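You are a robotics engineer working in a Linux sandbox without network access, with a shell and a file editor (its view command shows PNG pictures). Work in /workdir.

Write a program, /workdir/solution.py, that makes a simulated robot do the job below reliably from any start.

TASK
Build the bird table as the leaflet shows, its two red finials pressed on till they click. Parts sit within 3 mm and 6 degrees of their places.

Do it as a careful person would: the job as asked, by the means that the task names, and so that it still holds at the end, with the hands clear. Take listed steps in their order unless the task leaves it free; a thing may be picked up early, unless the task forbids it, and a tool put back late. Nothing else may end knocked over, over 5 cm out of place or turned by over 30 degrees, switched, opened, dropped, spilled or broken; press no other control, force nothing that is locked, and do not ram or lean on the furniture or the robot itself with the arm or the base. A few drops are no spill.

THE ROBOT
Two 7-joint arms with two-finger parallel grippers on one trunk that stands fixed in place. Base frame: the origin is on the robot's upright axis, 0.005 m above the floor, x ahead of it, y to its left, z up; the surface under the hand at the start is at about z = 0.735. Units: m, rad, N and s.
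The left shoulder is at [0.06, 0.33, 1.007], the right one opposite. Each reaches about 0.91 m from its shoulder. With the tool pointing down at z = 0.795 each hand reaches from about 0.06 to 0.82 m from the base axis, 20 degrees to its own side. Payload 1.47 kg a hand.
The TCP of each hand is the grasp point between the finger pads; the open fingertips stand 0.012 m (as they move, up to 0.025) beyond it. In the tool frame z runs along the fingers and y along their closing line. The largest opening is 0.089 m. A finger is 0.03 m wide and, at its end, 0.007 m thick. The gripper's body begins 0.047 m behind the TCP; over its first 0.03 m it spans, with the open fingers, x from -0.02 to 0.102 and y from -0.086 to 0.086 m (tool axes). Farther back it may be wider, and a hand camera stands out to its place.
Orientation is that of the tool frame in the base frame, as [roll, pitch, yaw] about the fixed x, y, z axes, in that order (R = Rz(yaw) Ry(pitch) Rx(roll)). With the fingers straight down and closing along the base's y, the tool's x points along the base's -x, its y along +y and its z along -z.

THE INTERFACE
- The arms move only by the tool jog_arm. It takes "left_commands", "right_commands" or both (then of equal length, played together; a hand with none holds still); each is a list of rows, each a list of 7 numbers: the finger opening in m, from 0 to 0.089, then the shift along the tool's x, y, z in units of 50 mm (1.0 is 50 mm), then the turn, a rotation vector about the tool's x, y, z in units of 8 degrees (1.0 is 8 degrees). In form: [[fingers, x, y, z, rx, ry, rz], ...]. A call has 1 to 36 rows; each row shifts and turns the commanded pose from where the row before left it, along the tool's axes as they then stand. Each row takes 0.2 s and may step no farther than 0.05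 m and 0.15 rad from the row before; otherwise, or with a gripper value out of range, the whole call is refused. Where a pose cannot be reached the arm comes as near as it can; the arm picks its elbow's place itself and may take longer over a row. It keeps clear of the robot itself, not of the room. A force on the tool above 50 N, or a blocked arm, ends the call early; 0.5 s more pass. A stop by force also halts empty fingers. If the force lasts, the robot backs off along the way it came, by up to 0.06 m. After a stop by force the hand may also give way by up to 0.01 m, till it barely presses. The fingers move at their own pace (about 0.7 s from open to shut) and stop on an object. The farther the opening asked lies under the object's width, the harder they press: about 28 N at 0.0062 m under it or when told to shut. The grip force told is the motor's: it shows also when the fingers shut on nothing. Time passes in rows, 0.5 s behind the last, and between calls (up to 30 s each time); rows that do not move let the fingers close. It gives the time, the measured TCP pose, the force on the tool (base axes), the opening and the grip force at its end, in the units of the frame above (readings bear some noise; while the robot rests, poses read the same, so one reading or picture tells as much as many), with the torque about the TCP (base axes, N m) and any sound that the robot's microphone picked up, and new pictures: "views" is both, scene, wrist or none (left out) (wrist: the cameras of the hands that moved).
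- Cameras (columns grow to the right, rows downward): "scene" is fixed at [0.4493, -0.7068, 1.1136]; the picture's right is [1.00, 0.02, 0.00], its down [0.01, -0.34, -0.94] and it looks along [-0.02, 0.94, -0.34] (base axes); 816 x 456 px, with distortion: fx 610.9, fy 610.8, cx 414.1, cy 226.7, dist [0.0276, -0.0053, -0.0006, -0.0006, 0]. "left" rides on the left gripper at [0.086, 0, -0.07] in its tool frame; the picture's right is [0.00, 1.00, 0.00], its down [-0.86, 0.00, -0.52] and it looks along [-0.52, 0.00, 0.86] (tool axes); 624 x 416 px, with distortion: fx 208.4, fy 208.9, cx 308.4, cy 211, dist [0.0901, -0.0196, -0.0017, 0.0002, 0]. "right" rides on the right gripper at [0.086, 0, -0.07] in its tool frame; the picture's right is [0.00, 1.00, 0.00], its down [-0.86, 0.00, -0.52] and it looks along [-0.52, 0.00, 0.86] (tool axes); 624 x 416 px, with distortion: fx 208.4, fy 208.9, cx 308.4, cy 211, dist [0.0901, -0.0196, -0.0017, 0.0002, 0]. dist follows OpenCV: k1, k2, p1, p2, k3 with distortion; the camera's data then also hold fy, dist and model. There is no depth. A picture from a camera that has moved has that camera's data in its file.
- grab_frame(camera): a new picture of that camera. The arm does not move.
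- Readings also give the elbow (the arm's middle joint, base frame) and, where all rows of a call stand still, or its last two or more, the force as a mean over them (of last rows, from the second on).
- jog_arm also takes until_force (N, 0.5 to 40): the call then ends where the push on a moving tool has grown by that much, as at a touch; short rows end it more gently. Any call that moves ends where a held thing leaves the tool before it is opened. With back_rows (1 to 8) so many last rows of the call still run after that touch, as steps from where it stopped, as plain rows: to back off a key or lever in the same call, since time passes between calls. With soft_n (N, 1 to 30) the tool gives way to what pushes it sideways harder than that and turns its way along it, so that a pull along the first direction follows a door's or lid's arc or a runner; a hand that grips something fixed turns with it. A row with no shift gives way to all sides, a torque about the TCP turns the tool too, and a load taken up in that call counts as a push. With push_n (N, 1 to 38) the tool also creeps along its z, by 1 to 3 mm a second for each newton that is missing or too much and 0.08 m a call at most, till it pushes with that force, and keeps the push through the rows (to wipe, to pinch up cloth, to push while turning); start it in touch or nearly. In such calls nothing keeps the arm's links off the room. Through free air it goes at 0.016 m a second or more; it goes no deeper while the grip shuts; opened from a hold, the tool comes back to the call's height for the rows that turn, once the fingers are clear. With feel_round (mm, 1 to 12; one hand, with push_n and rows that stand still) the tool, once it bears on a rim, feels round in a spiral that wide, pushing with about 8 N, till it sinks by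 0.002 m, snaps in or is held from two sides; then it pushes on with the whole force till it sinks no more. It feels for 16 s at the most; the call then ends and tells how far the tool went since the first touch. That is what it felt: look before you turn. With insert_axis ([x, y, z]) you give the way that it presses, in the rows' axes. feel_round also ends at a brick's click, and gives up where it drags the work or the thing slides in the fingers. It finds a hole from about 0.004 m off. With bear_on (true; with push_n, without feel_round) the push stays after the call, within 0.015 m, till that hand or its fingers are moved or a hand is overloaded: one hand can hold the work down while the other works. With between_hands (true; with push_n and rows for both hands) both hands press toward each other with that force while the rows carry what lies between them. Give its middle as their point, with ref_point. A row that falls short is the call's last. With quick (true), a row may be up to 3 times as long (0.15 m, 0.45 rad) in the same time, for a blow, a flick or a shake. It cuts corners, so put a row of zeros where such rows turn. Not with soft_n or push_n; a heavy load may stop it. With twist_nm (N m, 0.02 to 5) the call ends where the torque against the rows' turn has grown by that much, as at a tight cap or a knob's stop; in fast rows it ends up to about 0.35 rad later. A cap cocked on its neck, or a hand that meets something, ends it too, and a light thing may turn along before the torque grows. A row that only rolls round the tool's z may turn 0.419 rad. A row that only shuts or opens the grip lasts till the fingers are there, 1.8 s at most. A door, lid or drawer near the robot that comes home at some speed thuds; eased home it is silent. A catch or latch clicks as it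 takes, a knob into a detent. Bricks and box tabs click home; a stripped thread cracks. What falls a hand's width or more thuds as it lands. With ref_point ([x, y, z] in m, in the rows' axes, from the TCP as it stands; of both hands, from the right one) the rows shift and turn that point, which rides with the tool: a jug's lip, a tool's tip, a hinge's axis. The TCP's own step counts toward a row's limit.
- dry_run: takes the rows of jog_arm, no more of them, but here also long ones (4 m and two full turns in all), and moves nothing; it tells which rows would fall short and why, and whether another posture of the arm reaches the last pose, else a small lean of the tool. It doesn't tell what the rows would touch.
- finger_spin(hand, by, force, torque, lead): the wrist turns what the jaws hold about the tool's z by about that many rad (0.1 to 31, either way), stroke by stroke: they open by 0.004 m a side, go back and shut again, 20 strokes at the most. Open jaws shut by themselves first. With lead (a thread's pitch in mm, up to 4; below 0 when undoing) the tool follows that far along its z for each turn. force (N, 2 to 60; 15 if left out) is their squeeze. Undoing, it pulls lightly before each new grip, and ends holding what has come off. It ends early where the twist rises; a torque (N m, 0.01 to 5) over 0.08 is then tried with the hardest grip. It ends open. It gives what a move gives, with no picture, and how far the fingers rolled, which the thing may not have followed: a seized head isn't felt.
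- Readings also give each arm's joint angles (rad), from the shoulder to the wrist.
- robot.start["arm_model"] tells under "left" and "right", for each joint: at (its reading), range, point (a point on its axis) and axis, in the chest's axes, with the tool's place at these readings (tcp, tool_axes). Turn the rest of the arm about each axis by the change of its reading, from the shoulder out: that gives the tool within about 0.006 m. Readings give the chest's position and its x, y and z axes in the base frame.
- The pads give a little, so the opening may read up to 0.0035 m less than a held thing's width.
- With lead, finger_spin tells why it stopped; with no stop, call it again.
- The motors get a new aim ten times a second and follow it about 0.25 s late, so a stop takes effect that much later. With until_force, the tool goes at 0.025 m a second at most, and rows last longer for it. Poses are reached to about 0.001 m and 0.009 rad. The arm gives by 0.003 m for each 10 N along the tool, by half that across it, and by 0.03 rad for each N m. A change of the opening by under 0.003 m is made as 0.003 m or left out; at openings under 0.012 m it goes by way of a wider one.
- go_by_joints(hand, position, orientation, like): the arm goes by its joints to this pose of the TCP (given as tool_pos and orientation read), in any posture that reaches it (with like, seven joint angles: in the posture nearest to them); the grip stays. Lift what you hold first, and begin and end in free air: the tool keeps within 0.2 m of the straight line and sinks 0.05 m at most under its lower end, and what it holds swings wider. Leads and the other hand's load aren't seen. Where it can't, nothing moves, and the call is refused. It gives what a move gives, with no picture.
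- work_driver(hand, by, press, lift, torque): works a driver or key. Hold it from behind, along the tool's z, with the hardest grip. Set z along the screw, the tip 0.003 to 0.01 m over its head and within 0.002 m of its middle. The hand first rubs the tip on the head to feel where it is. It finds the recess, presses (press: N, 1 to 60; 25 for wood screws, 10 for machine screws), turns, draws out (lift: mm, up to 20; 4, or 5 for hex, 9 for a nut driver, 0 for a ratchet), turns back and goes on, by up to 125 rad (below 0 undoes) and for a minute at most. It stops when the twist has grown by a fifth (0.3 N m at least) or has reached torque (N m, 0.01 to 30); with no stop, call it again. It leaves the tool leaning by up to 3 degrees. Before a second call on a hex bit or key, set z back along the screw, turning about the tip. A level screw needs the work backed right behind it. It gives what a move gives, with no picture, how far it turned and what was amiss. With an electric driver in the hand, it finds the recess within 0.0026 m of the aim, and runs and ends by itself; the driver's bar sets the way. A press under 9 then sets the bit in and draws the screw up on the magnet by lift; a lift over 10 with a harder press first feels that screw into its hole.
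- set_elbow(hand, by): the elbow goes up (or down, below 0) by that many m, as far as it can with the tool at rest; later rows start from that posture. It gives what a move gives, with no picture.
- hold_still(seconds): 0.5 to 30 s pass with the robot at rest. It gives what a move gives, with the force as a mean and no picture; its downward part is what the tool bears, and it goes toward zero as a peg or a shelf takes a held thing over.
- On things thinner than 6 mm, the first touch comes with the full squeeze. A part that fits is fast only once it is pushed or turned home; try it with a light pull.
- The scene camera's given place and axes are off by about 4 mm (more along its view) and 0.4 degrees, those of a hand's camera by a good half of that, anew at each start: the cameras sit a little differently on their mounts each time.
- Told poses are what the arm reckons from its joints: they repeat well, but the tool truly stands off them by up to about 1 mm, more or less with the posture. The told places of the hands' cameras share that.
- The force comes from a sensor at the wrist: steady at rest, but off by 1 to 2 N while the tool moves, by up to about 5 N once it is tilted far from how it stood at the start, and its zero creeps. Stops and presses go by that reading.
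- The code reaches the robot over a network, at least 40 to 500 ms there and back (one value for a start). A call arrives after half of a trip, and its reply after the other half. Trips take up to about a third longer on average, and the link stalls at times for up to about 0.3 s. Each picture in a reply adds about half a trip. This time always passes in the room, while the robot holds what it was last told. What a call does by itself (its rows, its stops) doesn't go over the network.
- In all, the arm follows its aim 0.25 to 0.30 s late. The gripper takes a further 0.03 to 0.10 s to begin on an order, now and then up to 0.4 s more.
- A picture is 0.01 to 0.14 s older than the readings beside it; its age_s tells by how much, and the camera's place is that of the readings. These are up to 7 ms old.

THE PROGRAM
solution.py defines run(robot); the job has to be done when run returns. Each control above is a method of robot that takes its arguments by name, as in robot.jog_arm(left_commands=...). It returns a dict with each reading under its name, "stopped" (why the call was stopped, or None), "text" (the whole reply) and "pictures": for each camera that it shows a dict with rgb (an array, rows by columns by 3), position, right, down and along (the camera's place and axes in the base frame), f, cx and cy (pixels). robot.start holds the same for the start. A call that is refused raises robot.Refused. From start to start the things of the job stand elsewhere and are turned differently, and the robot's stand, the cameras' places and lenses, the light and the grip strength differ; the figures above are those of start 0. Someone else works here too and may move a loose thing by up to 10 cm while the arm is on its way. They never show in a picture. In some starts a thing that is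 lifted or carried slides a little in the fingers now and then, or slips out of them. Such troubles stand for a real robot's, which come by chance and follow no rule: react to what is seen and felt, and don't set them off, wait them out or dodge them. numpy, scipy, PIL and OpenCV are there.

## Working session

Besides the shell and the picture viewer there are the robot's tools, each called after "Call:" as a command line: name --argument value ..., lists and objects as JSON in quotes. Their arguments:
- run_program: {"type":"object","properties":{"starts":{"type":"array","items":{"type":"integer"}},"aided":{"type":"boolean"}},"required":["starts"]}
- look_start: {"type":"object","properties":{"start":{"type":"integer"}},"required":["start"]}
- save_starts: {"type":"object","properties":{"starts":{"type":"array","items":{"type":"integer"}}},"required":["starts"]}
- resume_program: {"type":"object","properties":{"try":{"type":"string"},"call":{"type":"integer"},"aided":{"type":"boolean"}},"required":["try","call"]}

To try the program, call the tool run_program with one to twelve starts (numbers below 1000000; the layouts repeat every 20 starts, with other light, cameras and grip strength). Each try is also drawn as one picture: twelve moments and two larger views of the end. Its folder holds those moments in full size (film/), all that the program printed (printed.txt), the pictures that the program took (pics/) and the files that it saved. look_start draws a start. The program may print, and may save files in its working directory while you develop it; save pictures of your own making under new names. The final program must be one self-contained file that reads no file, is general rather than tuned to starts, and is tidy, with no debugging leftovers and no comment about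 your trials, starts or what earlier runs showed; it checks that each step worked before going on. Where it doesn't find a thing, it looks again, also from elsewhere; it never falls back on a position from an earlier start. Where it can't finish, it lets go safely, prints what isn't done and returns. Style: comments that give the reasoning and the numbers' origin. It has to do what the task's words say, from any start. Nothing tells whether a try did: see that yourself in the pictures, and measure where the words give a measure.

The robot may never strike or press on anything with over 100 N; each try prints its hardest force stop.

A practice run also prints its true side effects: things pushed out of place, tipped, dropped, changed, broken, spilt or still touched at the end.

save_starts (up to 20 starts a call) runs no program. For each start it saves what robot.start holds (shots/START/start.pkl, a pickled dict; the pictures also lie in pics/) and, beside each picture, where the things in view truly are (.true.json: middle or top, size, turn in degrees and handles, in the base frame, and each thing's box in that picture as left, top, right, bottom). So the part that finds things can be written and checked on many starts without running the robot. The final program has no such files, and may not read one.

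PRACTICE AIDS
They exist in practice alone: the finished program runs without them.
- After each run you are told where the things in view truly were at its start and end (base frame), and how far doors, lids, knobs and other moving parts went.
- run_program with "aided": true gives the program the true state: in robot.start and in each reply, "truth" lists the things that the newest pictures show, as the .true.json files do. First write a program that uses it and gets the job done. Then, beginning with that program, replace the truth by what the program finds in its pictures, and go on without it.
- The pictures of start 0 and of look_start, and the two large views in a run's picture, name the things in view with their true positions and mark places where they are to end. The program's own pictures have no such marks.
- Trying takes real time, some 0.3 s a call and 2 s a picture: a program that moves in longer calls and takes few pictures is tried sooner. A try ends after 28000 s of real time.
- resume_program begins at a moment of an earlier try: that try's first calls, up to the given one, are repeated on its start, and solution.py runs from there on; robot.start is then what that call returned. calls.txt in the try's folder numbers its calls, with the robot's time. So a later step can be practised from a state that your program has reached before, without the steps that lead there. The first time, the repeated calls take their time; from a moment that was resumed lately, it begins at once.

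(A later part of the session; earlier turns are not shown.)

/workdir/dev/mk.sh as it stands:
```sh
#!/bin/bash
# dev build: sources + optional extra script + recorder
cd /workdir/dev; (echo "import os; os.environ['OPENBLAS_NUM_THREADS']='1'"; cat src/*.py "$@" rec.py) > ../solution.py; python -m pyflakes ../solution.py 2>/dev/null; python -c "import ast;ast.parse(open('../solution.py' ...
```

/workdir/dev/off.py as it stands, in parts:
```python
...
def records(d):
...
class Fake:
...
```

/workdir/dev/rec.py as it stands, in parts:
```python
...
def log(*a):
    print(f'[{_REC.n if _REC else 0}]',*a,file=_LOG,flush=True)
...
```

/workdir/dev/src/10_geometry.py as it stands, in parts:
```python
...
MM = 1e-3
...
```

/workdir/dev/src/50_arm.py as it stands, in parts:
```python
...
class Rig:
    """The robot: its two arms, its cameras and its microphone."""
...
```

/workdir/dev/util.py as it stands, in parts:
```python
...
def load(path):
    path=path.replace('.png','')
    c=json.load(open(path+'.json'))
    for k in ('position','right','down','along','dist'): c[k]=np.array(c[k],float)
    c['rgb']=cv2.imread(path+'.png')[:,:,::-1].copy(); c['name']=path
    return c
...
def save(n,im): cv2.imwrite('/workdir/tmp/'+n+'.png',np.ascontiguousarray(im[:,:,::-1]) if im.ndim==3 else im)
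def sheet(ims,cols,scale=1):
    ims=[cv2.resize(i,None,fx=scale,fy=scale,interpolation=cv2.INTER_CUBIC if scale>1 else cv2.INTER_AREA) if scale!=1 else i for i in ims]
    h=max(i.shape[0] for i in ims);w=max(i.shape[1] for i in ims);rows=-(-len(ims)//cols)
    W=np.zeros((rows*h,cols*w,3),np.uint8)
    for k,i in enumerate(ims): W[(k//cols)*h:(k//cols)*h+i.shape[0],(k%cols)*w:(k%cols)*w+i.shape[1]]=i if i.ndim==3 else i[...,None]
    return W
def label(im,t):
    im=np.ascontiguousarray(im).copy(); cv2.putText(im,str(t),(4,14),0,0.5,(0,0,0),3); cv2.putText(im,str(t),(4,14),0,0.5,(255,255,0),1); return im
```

```bash
cd /workdir; cat > dev/lg.sh <<'E'
#!/bin/bash
# lg.sh run from to
awk -F'[][]' -v a=$2 -v b=$3 '$2>=a && $2<=b' /workdir/runs/$1/log.txt | tr -s ' ' | sed 's/\[ /[/g; s/ \]/]/g' | cut -c1-170
E
chmod +x dev/lg.sh; dev/lg.sh 012_start63 240 512 | grep -v 'confirm\|in hand\|gripped' | head -90
```

```text
[242] floor [-0.02 -0. -0.01 -0. 0.01 -0.05] [0.4 0.14]
[242] sits 0.58 0.4 [0.4 -0.03 0.01]
[242] PLAN post left True 0.4 [0, 0] [-0. 0. 93.49]
[257] floor [-0.12 0.12 -0.08 -0. -0.01 -0.04] [0.58 0.26]
[257] mates 1 [-0.03 0.13 -0.03 0.01 0. -0.]
[259] floor [0.13 0.05 -0.03 -0. -0. 0.04] [0.55 0.23]
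[259] mates 1 [-0.06 0.12 0.04 0.02 -0. 0.01]
[261] rim 0 [-0.24 0.22 -2.17]
[262] push 0 [-0.24 0.31 0.23] [0.2 0.2 0.4]
[262] TAPS post 1 0.2
[265] floor [-0.1 0.01 -0.03 -0. -0. -0.06] [0.52 0.21]
[265] sits 0.65 0.5 [0.46 -0.16 0.02]
[265] PLAN post left True 0.4 [0, 0] [-0. 0. 93.49]
[280] floor [-0.13 -0.36 0.1 0. 0. -0.15] [0.6 0.2]
[280] mates 1 [-0.14 0.01 -0.01 0.01 -0.01 0.18]
[282] floor [0.37 0.18 0.09 0. 0. -0.07] [0.54 0.19]
[282] mates 1 [-0.12 -0. -0.07 0.03 -0. 0.13]
[285] push 0 [-0.43 0.64 0.08] [0.2 0.2 0.6]
[285] TAPS post 1 0.1
[288] floor [1.96 0.11 0. 0. 0. -0.85] [0.17 0.16]
[288] sits 0.13 0.2 [0.07 -0.14 0.]
[288] NOT SITTING
[288] PLAN wall plate left True 0.9 [0, 0] [-0. 0. 30.5]
[303] floor [-0.16 0.15 0.01 -0. 0. 0.91] [0.26 0.16]
[303] mates 2 [0. 0. 0. 0. 0. 0.]
[305] floor [-0.17 -0.59 -0.03 -0. -0. 0.4] [0.26 0.16]
[305] mates 2 [0. 0. 0. 0. 0. 0.]
[308] push 0 [-0.18 -0.06 -7.23] [0.2 0.4 -0.2]
[308] TAPS wall plate 1 -7.2
[311] floor [-0.33 -0.38 -0.01 0.01 0. -0.13] [0.21 0.22]
[311] sits 0.1 0.5 [-0.11 -0.1 0.]
[311] NOT SITTING
[311] PLAN wall plate left True 1.0 [1, 0] [-0. 0. 30.5]
[324] floor [0.33 2.57 -0.02 -0. -0. -1.03] [0.15 0.15]
[324] mates 2 [0. 0. 0. 0. 0. 0.]
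[326] floor [1.6 1.76 -0.06 0. -0. -0.07] [0.2 0.15]
[326] mates 2 [0. 0. 0. 0. 0. 0.]
[329] push 0 [0.51 -0.47 -5.72] [0.4 0.3 0.]
[329] TAPS wall plate 1 -5.7
[332] floor [0.47 0.97 -0.04 0. -0.01 -0.11] [0.2 0.22]
[332] sits 0.11 0.4 [-0.03 -0.29 -0.]
[332] NOT SITTING
[332] PLAN gable left True 0.4 [0, 0] [-0. 0. 35.5]
[346] floor [-0.95 0.52 -0.01 0. -0. -0.12] [0.08 0.23]
[346] mates 2 [0. 0. 0. 0. 0. 0.]
[348] floor [-0.69 0.07 0.01 0.01 0. -0.37] [0.07 0.23]
[348] mates 2 [0. -0.01 -0. -0. -0. 0.]
[351] push 0 [-0.17 -0.42 -5.81] [0.1 0.2 0.1]
[351] TAPS gable 1 -5.8
[354] floor [1.04 0.84 -0.01 -0.01 -0. 0.25] [0.11 0.28]
[354] sits 0.11 1.2 [-1.09 0.28 -0.03]
[354] NOT SITTING
[354] PLAN gable left True 0.4 [0, 0] [-0. 0. 35.5]
[369] floor [0.93 0.12 0.04 0. -0. 0.37] [0.14 0.25]
[369] mates 2 [-0.24 1.5 -0. 0.03 0.01 0.01]
[371] floor [-0.15 0.63 0. -0. 0. 0.36] [0.17 0.24]
[371] mates 2 [-0.04 0.21 -0. 0. 0. 0.]
[374] push 0 [0.22 0.3 -5.82] [-0.2 0.1 0.]
[374] TAPS gable 1 -5.8
[377] floor [0.31 0.32 -0.03 -0. -0. -0.19] [0.19 0.28]
[377] sits 0.15 1.6 [-0.47 -0.55 -0.02]
[377] NOT SITTING
[377] PLAN ridge beam right True 1.0 [0, 0] [-0. 0. 35.46]
[392] floor [-0.32 0.12 0.01 -0. 0. 0.66] [0.2 0.13]
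[392] mates 2 [0.16 -0.17 -0.05 -0.01 -0. 0.19]
[394] floor [0.37 0.06 -0.02 -0. -0. -0.41] [0.22 0.14]
[394] mates 2 [-0.09 0.19 0.01 0.01 0.01 0.06]
[397] push 0 [-0.66 -0.49 -6.01] [-0.3 0.3 -0.3]
[397] TAPS ridge beam 1 -6.0
[400] floor [-0.58 -0.11 -0. 0. 0.01 -0.14] [0.09 0.17]
[400] sits 0.2 0.8 [0.24 0.17 -0.01]
[400] NOT SITTING
[400] PLAN roof panel left True 2.4 [0, 27] [-0. 0. 37.26]
[414] floor [-0.29 0.39 -0.02 -0. -0. -0.33] [0.02 0.04]
[414] mates 2 [-0.25 -0.61 -0.11 -0.04 0.01 -0.26]
[416] floor [0.04 -0.4 -0.03 -0.01 -0. -0.04] [0. 0.]
[416] mates 2 [-0.67 -0.14 0.06 0. 0.02 0.12]
[419] push 0 [-0.06 -0.34 -6.45] [-0.1 0.1 -0.3]
[419] TAPS roof panel 1 -6.5
[422] floor [-1.91 0.09 -0.05 -0. -0. -1.34] [0. 0.]
[422] sits 0.07 1.1 [-0.06 0.38 -0.22]
[422] NOT SITTING
[422] PLAN roof panel left True 2.4 [0, 28] [-0. 0. 37.26]
[436] SLID
[436] floor [1.31 0.28 -0.04 0. 0. -0.22] [0. 0.]
[436] mates 2 [0.19 -0.21 -0. -0. -0. 0.11]
[438] floor [0.83 -0.13 -0.01 0. -0. -0.42] [0. 0.]
[438] mates 2 [-0.45 0.8 -0.01 0. 0.01 -0.09]
[441] push 0 [-0.17 -0.19 -7.05] [0. 0.3 -0.5]
[441] TAPS roof panel 1 -7.1
```

View /workdir/runs/012_start63/film.png

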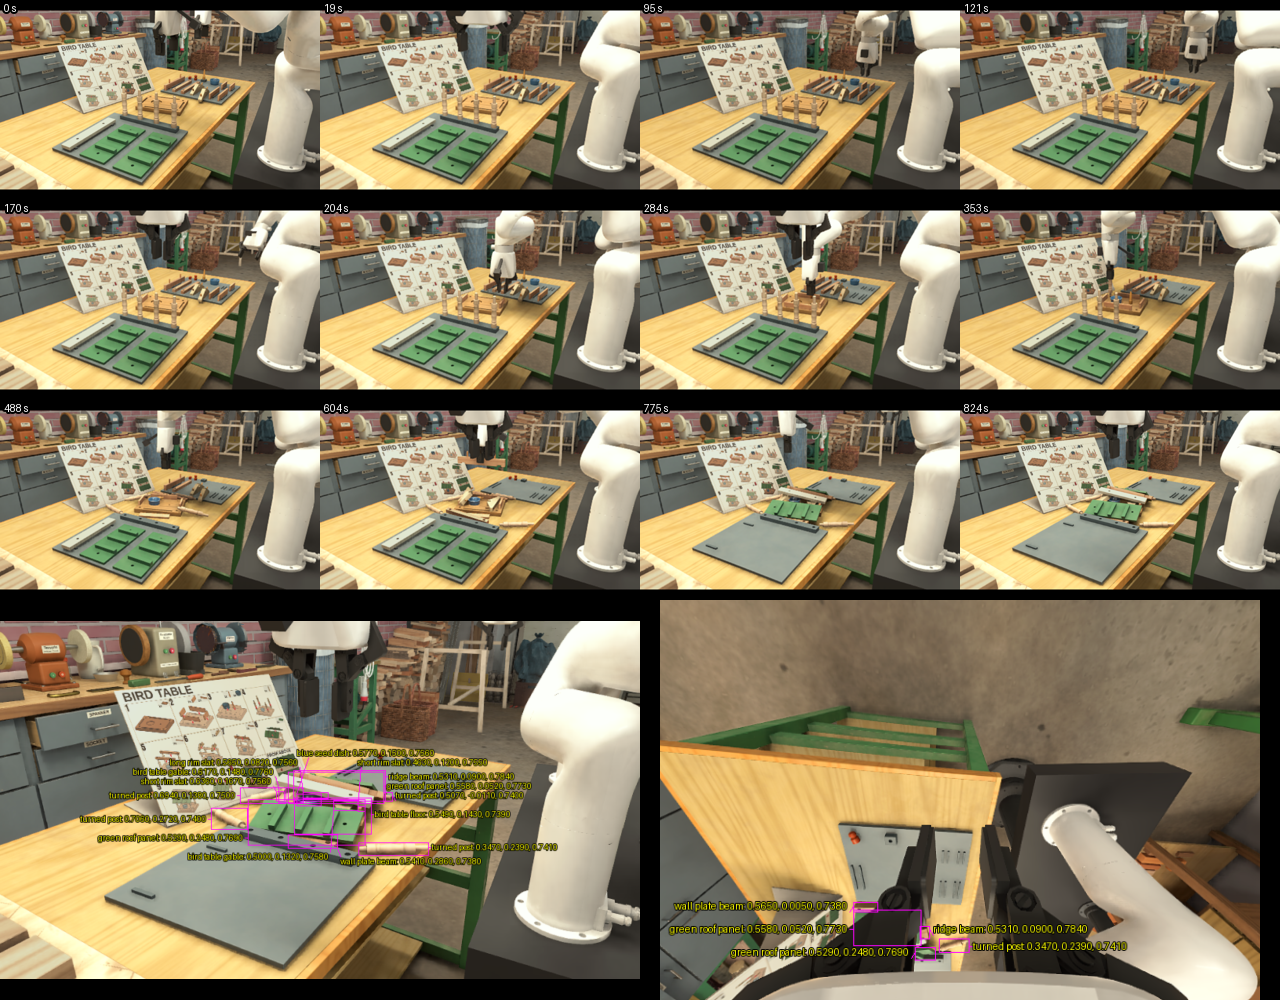

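```bash
cd /workdir/dev; cat > pics.py <<'E'
# pics.py run from to [scale] : sheet of the program's pictures, and the calls
from off import *
d,a,b=sys.argv[1],int(sys.argv[2]),int(sys.argv[3]); sc=float(sys.argv[4]) if len(sys.argv)>4 else 0.8
R=records(d); ims=[]; rig=Rig(Fake(R))
for i,(n,k,o) in enumerate(R):
    if not a<=i<=b: continue
    if not isinstance(o,dict): print(i,n,k,o); continue
    for c,p in o['pictures'].items(): ims.append(label(cv2.imread(p['file'])[:,:,::-1],i))
    if n!='grab_frame' and len(sys.argv)<6:
        s=k.get('hand') or ('left' if 'left_commands' in k else 'right')
        print(i,n[:3],s[0],o['clock'],np.array(o[s+'_tool_pos'])/MM,np.degrees(o[s+'_orientation']).round(),o[s+'_wrist_force'],round(o[s+'_gripper_width']/MM,1),o[s+'_finger_force'],(o['stopped'] or '')[:60])
save('a',sheet(ims[:12],2 if sc>0.9 else 3,sc))
E
python pics.py 012_start63 280 303
```

```text
281 jog l 446.5 [461.9 167.8 862.8] [-180.    1.    9.] [-0.1, 0.2, -0.1] 20.0 19.9 
283 jog l 447.7 [462.7 168.1 859.4] [-180.    1.    9.] [0.0, 0.2, 0.1] 20.0 19.5 
284 jog l 450.3 [462.4 168.4 853.1] [-180.    1.    9.] [0.0, 0.3, 0.0] 20.0 19.9 
285 jog l 453.3 [462.9 168.3 842.9] [-180.    1.    9.] [0.2, 0.2, 0.6] 20.0 19.3 stopped in row 12 (left hand): the force on the tool changed
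286 jog l 454.3 [462.9 168.3 842.9] [-180.    1.    9.] [0.0, 0.0, 0.1] 29.6 0.2 
287 jog l 455.9 [462.7 167.9 897.7] [-180.    1.    9.] [0.0, 0.3, 0.0] 29.6 0.0 
289 jog l 457.3 [462.8 168.  897.9] [-180.    1.    9.] [-0.1, 0.3, -0.1] 29.6 0.0 
290 jog l 458.5 [435.2 179.1 907.9] [-180.    1.    9.] [0.0, 0.0, 0.2] 29.6 0.1 
291 go_ l 461.1 [ 516.4 -133.8  908.1] [-180.    0.  -95.] [0.0, 0.3, 0.2] 29.6 0.2 
292 jog l 462.5 [ 517.  -133.4  828.4] [-180.    0.  -95.] [0.2, 0.5, -0.1] 29.6 0.1 
294 jog l 463.8 [ 515.8 -132.9  818.3] [-180.   -0.  -95.] [-0.1, 0.6, -0.3] 29.6 0.1 
295 jog l 466.8 [ 515.6 -133.   772.6] [-180.    0.  -95.] [0.0, 0.3, 0.1] 29.6 0.1 
297 jog l 468.2 [ 515.8 -133.1  772.9] [-180.   -0.  -95.] [0.0, 0.3, 0.2] 18.0 20.0 
298 jog l 469.6 [ 515.5 -133.   802.9] [-180.   -0.  -95.] [0.3, 0.1, -0.2] 18.0 20.4 
300 jog l 471.9 [ 514.9 -132.3  922.3] [-180.    0.  -95.] [0.2, 0.2, -0.3] 18.0 20.5 
301 go_ l 474.3 [559.8  72.6 922. ] [-180.    0.    8.] [0.2, 0.2, -0.2] 18.0 20.3 
302 jog l 475.1 [559.5  72.2 921.3] [-180.    0.    8.] [0.0, 0.2, -0.2] 18.0 20.1 
```

View /workdir/tmp/a.png

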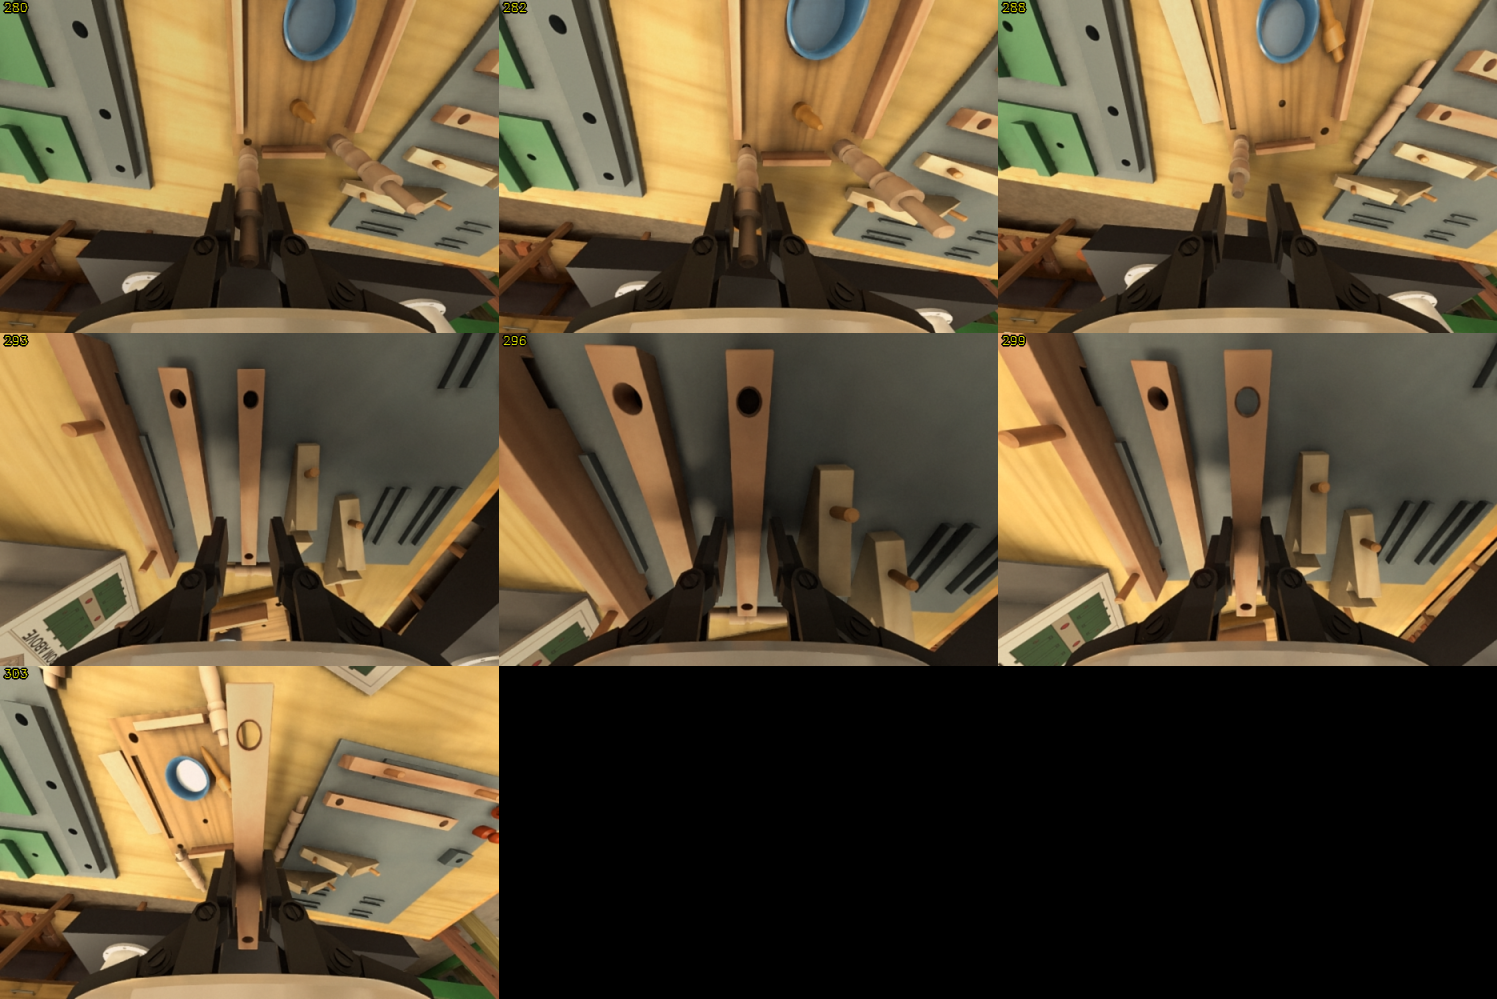

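```bash
cd /workdir/dev; cat > /tmp/e.py <<'E'
def run(robot):
    import pickle
    R=[]
    with open('/workdir/runs/012_start63/rec.pkl','rb') as f:
        for i in range(290): R.append(pickle.load(f))
    def tr(o): log([(t['name'][-5:],t['centre']) for t in o.get('truth',[]) if 'floor' in t['name'] or 'post' in t['name'] or 'peg' in t['name']] if isinstance(o.get('truth'),list) else str(o.get('truth'))[:600])
    tr(robot.start)
    for i in (285,286,287):
        o=getattr(robot,R[i][0])(**R[i][1]); log(i,o['clock'],o['left_tool_pos'],o['left_wrist_force'])
        tr(robot.grab_frame(camera='left'))
E
./mk.sh /tmp/e.py
```

```text
(no output)
```

Call:
resume_program --try "012_start63" --call 284 --aided true

```text
start 63: the program ran to its end; ended at 457 s after 6 calls; force stops 0; side effects: none; picture: runs/013_start63/film.png
truly, at the start (base frame, m): bird table floor middle [0.549, 0.126, 0.739], turned -171.0 degrees; long rim slat middle [0.332, -0.085, 0.756], turned -95.0 degrees; short rim slat middle [0.32, -0.221, 0.756], turned -95.0 degrees; long rim slat middle [0.375, -0.089, 0.756], turned -95.0 degrees; short rim slat middle [0.363, -0.225, 0.756], turned -95.0 degrees; blue seed dish middle [0.427, -0.271, 0.755], turned -95.0 degrees; apple peg middle [0.497, -0.293, 0.778], turned -95.0 degrees; turned post middle [0.401, 0.327, 0.807], turned -91.0 degrees; turned post middle [0.471, 0.326, 0.807], turned -91.0 degrees; turned post middle [0.541, 0.325, 0.807], turned -91.0 degrees; turned post middle [0.611, 0.324, 0.807], turned -91.0 degrees; wall plate beam middle [0.516, -0.134, 0.749], turned -95.0 degrees; bird table gable middle [0.416, -0.051, 0.763], turned -178.0 degrees; green roof panel middle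 [0.411, 0.487, 0.751], turned -91.0 degrees; wall plate beam middle [0.565, -0.138, 0.749], turned -95.0 degrees; bird table gable middle [0.469, -0.107, 0.763], turned -5.0 degrees
truly, at the end (base frame, m): bird table floor middle [0.549, 0.126, 0.739], turned -171.0 degrees; long rim slat middle [0.54, 0.189, 0.755], turned 9.0 degrees; short rim slat middle [0.461, 0.113, 0.755], turned 99.0 degrees; long rim slat middle [0.559, 0.063, 0.755], turned 9.0 degrees; short rim slat middle [0.637, 0.14, 0.755], turned -81.0 degrees; blue seed dish middle [0.579, 0.131, 0.756], turned -41.0 degrees; apple peg middle [0.512, 0.12, 0.771], turned 48.0 degrees; turned post middle [0.637, 0.085, 0.799], turned -112.0 degrees; turned post middle [0.479, 0.06, 0.8], turned 53.0 degrees; turned post middle [0.62, 0.193, 0.8], turned -112.0 degrees; turned post middle [0.462, 0.168, 0.8], turned 53.0 degrees; wall plate beam middle [0.516, -0.134, 0.749], turned -95.0 degrees; bird table gable middle [0.416, -0.051, 0.763], turned -178.0 degrees; green roof panel middle [0.411, 0.487, 0.751], turned -91.0 degrees; wall plate beam middle [0.565, -0.138, 0.749], turned -95.0 degrees; bird table gable middle [0.469, -0.107, 0.763], turned -5.0 degrees
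```

```bash
cd /workdir; cut -c1-400 runs/013*/log.txt
```

```text
[0] [('floor', [0.549, 0.126, 0.739]), ('e peg', [0.512, 0.12, 0.771]), (' post', [0.637, 0.085, 0.799]), (' post', [0.479, 0.06, 0.8]), (' post', [0.62, 0.193, 0.8]), (' post', [0.463, 0.168, 0.81])]
[1] 285 453.3 [0.4627, 0.1683, 0.8428] [0.2, 0.2, 0.6]
[2] [('floor', [0.549, 0.126, 0.739]), ('e peg', [0.512, 0.12, 0.771]), (' post', [0.637, 0.085, 0.799]), (' post', [0.479, 0.06, 0.8]), (' post', [0.62, 0.193, 0.8]), (' post', [0.463, 0.168, 0.8])]
[3] 286 454.5 [0.4628, 0.1683, 0.8428] [-0.1, 0.1, 0.0]
[4] [('floor', [0.549, 0.126, 0.739]), ('e peg', [0.512, 0.12, 0.771]), (' post', [0.637, 0.085, 0.799]), (' post', [0.479, 0.06, 0.8]), (' post', [0.62, 0.193, 0.8]), (' post', [0.462, 0.169, 0.8])]
[5] 287 456.3 [0.4625, 0.1685, 0.8981] [-0.1, 0.4, 0.1]
[6] [('floor', [0.549, 0.126, 0.739]), ('e peg', [0.512, 0.12, 0.771]), (' post', [0.637, 0.085, 0.799]), (' post', [0.479, 0.06, 0.8]), (' post', [0.62, 0.193, 0.8]), (' post', [0.462, 0.168, 0.8])]
[6] wall 12 in calls 12 cpu 1
```

```bash
cd /workdir/dev; cat > /tmp/e.py <<'E'
def run(robot):
    def tr(o): log([(t['name'][-5:],t['centre'],t['tilt']) for t in o.get('truth',[]) if 'floor' in t['name'] or 'post' in t['name'] or 'peg' in t['name']])
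    tr(robot.start)
    for i in range(5): tr(robot.grab_frame(camera='left'))
E
./mk.sh /tmp/e.py; ./lg.sh 012_start60 30 50; ./lg.sh 012_start67 31 100 | grep -v 'found\|floor'
```

```text
[30] found 0.6 roof panel [419.43 577.56 754.88] [0.28 0.03 -73.29]
[30] found 0.57 roof panel [301.56 542.27 754.15] [0.45 -0.36 -73.18]
[30] found 0.72 ridge cap [517.11 606.61 757.9] [0.16 0. 106.76]
[30] found 0.62 ridge beam [642.33 -22.05 772.34] [-1.59 0.02 99.]
[30] found 0.8 wall plate [543.89 -33.23 753.69] [-0.49 0.3 98.83]
[30] found 0.79 wall plate [593.52 -25.41 753.63] [-1.03 0.22 98.88]
[30] found 0.64 gable [491.86 -19.33 767.64] [-0.06 0.43 98.79]
[30] found 0.64 gable [442.43 -27.03 767.48] [0.12 0.43 98.83]
[30] found 0.58 post [474.61 426.81 812.56] [0. -0.02 0.01]
[30] found 0.53 post [542.03 447.08 812.4] [-0.01 -0.02 0.]
[30] found 0.52 post [407.66 406.64 812.22] [-0.01 -0.04 0.01]
[30] found 0.43 post [340.83 386.48 812.11] [0. -0.03 -0.02]
[30] found 0.7 long slat [396.23 -24.04 760.7] [0.56 0.04 98.98]
[30] found 0.69 long slat [353.75 -30.84 760.78] [0.88 0.07 98.94]
[30] found 0.75 short slat [446.99 -126.36 761.59] [-0.19 -0. 11.08]
[30] found 0.69 short slat [375.08 -166.41 761.22] [0.73 0.32 98.84]
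[30] found 0.6 apple peg [564.38 -191.93 783.1] [-0.01 -0.01 -0.]
[30] found 0.63 seed dish [502.37 -183.69 759.97] [-0.01 -0. -0.03]
[30] found 0.71 finial [665.08 -176.28 763.05] [-0. -0. 2.95]
[30] found 0.64 finial [611.22 -155.26 755.24] [-116.86 81.6 66.43]
[30] [0.62, 0.3, 0.39, 0.33]
[30] [0.27, 0.28, 0.68, 0.49]
[30] table 0.7357094279580094 {'scene': array([1.33, 0.95, 0.29, 0.68, -0.06, 0.15]), 'left': array([0.45, -0.04, 8.05, 0.22, -0.01, -0.08]), 'right': array([-0.18, 0.54,
[30] PLAN short slat left True 0.5 [0, 0] [-0. 0. 37.27]
[34] confirm 0.84 short slat [447.12 -126.41 761.87] [-0.59 -0.22 11.12]
[37] confirm 0.84 short slat [447.26 -126.27 761.92] [-0.56 -0.36 11.03]
[37] confirm 0.44 seed dish [504.63 -184.3 759.86] [-0.02 -0.01 0.05]
[37] rival 0.56 seed dish [500.27 -182.27 763.] [-0.02 -0.01 -0.06]
[39] SETBACK a seed dish has moved
[49] found 0.65 seed dish [502.36 -184.11 758.69] [-0. -0. -0.03]
[49] PLAN short slat left True 0.5 [0, 0] [-0. 0. 37.27]
[33] confirm 0.79 short slat [402.09 -326.95 766.98] [0.03 0.5 98.06]
[36] confirm 0.84 short slat [401.93 -327.23 767.02] [0.05 0.38 98.2]
[36] confirm 0.49 seed dish [531.11 -372.46 765.88] [-0.01 -0.01 -0.49]
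[37] gripped 0.0 [0.46 0.36 -0.2 -0.03 -0.21 -0.42] [-0.1 -0.2 0.2]
[39] in hand 0.82 [-0.04 0.13 -0. 0.08 -0.12 0.05] loose 0.83 [0.06 0.13 -0.17 0.07 -0.25 0.05] 7.9
[43] in hand 0.7 [0.29 -0.32 0. -0.01 -0.05 -0.15] loose 0.72 [0.32 -0.33 0.35 -0.04 -0.55 -0.13] 7.9
[43] mates 1 [0.07 0.04 -0.01 -0.02 0.03 0.]
[45] in hand 0.69 [-0.16 0.26 -0. -0.03 -0.25 0.13] loose 0.82 [4.2 0.26 -0.91 0.05 -5.8 0.06] 7.9
[45] SLID
[45] mates 1 [0.09 0.05 0.05 -0.01 0.02 0.]
[47] rim 0 [0.15 0.3 4.35]
[49] rim 1 [0.1 0.1 3.75]
[51] rim 2 [0.07 0.01 3.85]
[53] rim 3 [0.17 -0.02 3.75]
[55] in hand 0.76 [-0.05 -0.19 -0. 0.04 0.06 -0.18] loose 0.79 [0.11 -0.24 1.45 0.01 -7.07 -0.11] 7.9
[55] mates 1 [-0.01 0.01 -0.01 -0.01 -0. 0.]
[57] rim 4 [1.15 0.56 3.41]
[59] rim 5 [0.32 0.71 3.52]
[62] push 6 [1.49 -0.16 5.01] [-0.1 -0.3 0.3]
[65] push 7 [1.61 -0.09 4.81] [-0.5 -0.5 0.9]
[67] in hand 0.64 [0.06 0.1 0. -0.01 0.24 0.01] loose 0.78 [0.05 -0. 1.93 -0. -8.46 0.] 7.9
[67] SLID
[67] mates 1 [-0.06 -0.02 -0.05 -0.01 -0.01 0.]
[69] rim 8 [-0.08 -0.5 -0.15]
[71] rim 9 [2.29 -0.51 -0.15]
[73] rim 10 [0.62 0.34 -0.06]
[75] rim 11 [0.65 -1.12 -0.26]
[77] in hand 0.52 [-0.03 -0.03 -0. -0. -0.02 -0.] loose 0.66 [-3.96 -0.04 1.66 -0. 2.43 -0.01] 7.9
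[77] SLID
[77] mates 1 [-0.02 0.01 -0.05 -0.02 0.01 0.]
[80] push 12 [2. 0.11 3.31] [-0.1 -0.1 0.4]
[83] push 13 [-0.3 -0. 3.41] [-0.2 -0.2 0.4]
[86] push 14 [2.69 -0.85 3.41] [0. -0.3 0.1]
[89] push 15 [1.6 0.91 3.21] [-0.1 -0.3 0.4]
[94] in hand 0.64 [0.13 0.39 0. -0.05 0.08 0.16] loose 0.8 [1.41 0.4 -0.72 -0.05 0.32 0.16] 7.9
[94] SLID
[98] SETBACK the short slat does not go in
[98] PLAN short slat left True 1.1 [15, 14] [4.47 0. 40.68]
```

Call:
resume_program --try "012_start63" --call 286 --aided true

```text
start 63: the program ran to its end; ended at 455 s after 5 calls; force stops 0; side effects: none; picture: runs/014_start63/film.png
truly, at the start (base frame, m): bird table floor middle [0.549, 0.126, 0.739], turned -171.0 degrees; long rim slat middle [0.332, -0.085, 0.756], turned -95.0 degrees; short rim slat middle [0.32, -0.221, 0.756], turned -95.0 degrees; long rim slat middle [0.375, -0.089, 0.756], turned -95.0 degrees; short rim slat middle [0.363, -0.225, 0.756], turned -95.0 degrees; blue seed dish middle [0.427, -0.271, 0.755], turned -95.0 degrees; apple peg middle [0.497, -0.293, 0.778], turned -95.0 degrees; turned post middle [0.401, 0.327, 0.807], turned -91.0 degrees; turned post middle [0.471, 0.326, 0.807], turned -91.0 degrees; turned post middle [0.541, 0.325, 0.807], turned -91.0 degrees; turned post middle [0.611, 0.324, 0.807], turned -91.0 degrees; wall plate beam middle [0.516, -0.134, 0.749], turned -95.0 degrees; bird table gable middle [0.416, -0.051, 0.763], turned -178.0 degrees; green roof panel middle [0.411, 0.487, 0.751], turned -91.0 degrees; wall plate beam middle [0.565, -0.138, 0.749], turned -95.0 degrees; bird table gable middle [0.469, -0.107, 0.763], turned -5.0 degrees
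truly, at the end (base frame, m): bird table floor middle [0.55, 0.134, 0.748], turned -172.0 degrees; long rim slat middle [0.533, 0.23, 0.734], turned 13.0 degrees; short rim slat middle [0.463, 0.12, 0.768], turned 98.0 degrees; long rim slat middle [0.57, 0.023, 0.738], turned 10.0 degrees; short rim slat middle [0.69, 0.161, 0.739], turned -90.0 degrees; blue seed dish middle [0.581, 0.136, 0.764], turned -51.0 degrees; apple peg middle [0.572, 0.072, 0.757], turned 84.0 degrees; turned post middle [0.637, 0.084, 0.802], turned 156.0 degrees; turned post middle [0.502, -0.011, 0.741], turned 86.0 degrees; turned post middle [0.624, 0.19, 0.814], turned -136.0 degrees; turned post middle [0.463, 0.166, 0.814], turned 65.0 degrees; wall plate beam middle [0.516, -0.134, 0.749], turned -95.0 degrees; bird table gable middle [0.416, -0.051, 0.763], turned -178.0 degrees; green roof panel middle [0.411, 0.487, 0.751], turned -91.0 degrees; wall plate beam middle [0.565, -0.138, 0.749], turned -95.0 degrees; bird table gable middle [0.469, -0.107, 0.763], turned -5.0 degrees
```

```bash
cd /workdir; cut -c1-300 runs/014*/log.txt
```

```text
[0] [('floor', [0.548, 0.129, 0.739], 0), ('e peg', [0.531, 0.093, 0.774], 55), (' post', [0.634, 0.088, 0.8], 2), (' post', [0.513, 0.062, 0.796], 50), (' post', [0.615, 0.196, 0.8], 4), (' post', [0.461, 0.173, 0.8], 1)]
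[1] [('floor', [0.549, 0.132, 0.74], 0), ('e peg', [0.553, 0.098, 0.776], 80), (' post', [0.636, 0.088, 0.803], 2), (' post', [0.525, 0.063, 0.785], 107), (' post', [0.619, 0.199, 0.8], 1), (' post', [0.461, 0.173, 0.8], 0)]
[2] [('floor', [0.549, 0.134, 0.739], 0), ('e peg', [0.57, 0.104, 0.76], 96), (' post', [0.641, 0.093, 0.8], 3), (' post', [0.53, 0.035, 0.772], 105), (' post', [0.616, 0.205, 0.801], 2), (' post', [0.461, 0.173, 0.8], 0)]
[3] [('floor', [0.55, 0.135, 0.74], 0), ('e peg', [0.572, 0.104, 0.759], 93), (' post', [0.634, 0.098, 0.805], 5), (' post', [0.52, 0.032, 0.758], 109), (' post', [0.621, 0.202, 0.801], 2), (' post', [0.461, 0.173, 0.803], 2)]
[4] [('floor', [0.55, 0.131, 0.744], 2), ('e peg', [0.571, 0.096, 0.769], 98), (' post', [0.63, 0.084, 0.814], 10), (' post', [0.506, -0.001, 0.745], 92), (' post', [0.616, 0.202, 0.808], 4), (' post', [0.459, 0.172, 0.801], 2)]
[5] [('floor', [0.551, 0.131, 0.739], 0), ('e peg', [0.567, 0.081, 0.762], 77), (' post', [0.642, 0.094, 0.801], 5), (' post', [0.502, -0.012, 0.74], 90), (' post', [0.618, 0.2, 0.8], 3), (' post', [0.465, 0.17, 0.8], 2)]
[5] wall 6 in calls 6 cpu 1
```

```bash
cd /workdir && ls dev dev/src runs && wc -l dev/src/*.py && cat dev/mk.sh
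```

```text
dev:
base0.py
dims.py
ed.py
ex1.py
ex2.py
ex3.py
ex4.py
ex5.py
expA.py
fd1.py
fd2.py
fitdims.py
kin0.py
lg.sh
mk.sh
off.py
pics.py
rec.py
src
t1.py
t10.py
t11.py
t12.py
t13.py
t14.py
t2.py
t3.py
t4.py
t5.py
t6.py
t7.py
t8.py
t9.py
util.py

dev/src:
10_geometry.py
20_shape.py
25_kit.py
30_view.py
35_fit.py
40_search.py
50_arm.py
60_bench.py
70_plan.py
80_build.py

runs:
002_start13
003_start0
004_start0
005_start0
005_start2
006_start0
007_start21
007_start22
007_start23
007_start24
007_start25
007_start26
007_start27
007_start28
007_start29
007_start30
007_start31
007_start32
008_start33
008_start34
008_start35
008_start36
008_start37
008_start38
008_start39
009_start38
009_start41
010_start38
011_start40
011_start42
011_start43
011_start44
011_start45
011_start46
011_start47
011_start48
011_start49
011_start50
011_start51
011_start52
012_start60
012_start62
012_start63
012_start64
012_start65
012_start66
012_start67
012_start68
012_start69
012_start70
012_start71
012_start72
013_start63
014_start63
   84 dev/src/10_geometry.py
  276 dev/src/20_shape.py
  177 dev/src/25_kit.py
  148 dev/src/30_view.py
   96 dev/src/35_fit.py
  152 dev/src/40_search.py
  164 dev/src/50_arm.py
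  213 dev/src/60_bench.py
  144 dev/src/70_plan.py
  231 dev/src/80_build.py
 1685 total
#!/bin/bash
# dev build: sources + optional extra script + recorder
cd /workdir/dev; (echo "import os; os.environ['OPENBLAS_NUM_THREADS']='1'"; cat src/*.py "$@" rec.py) > ../solution.py; python -m pyflakes ../solution.py 2>/dev/null; python -c "import ast;ast.parse(open('../solution.py').read())"
```

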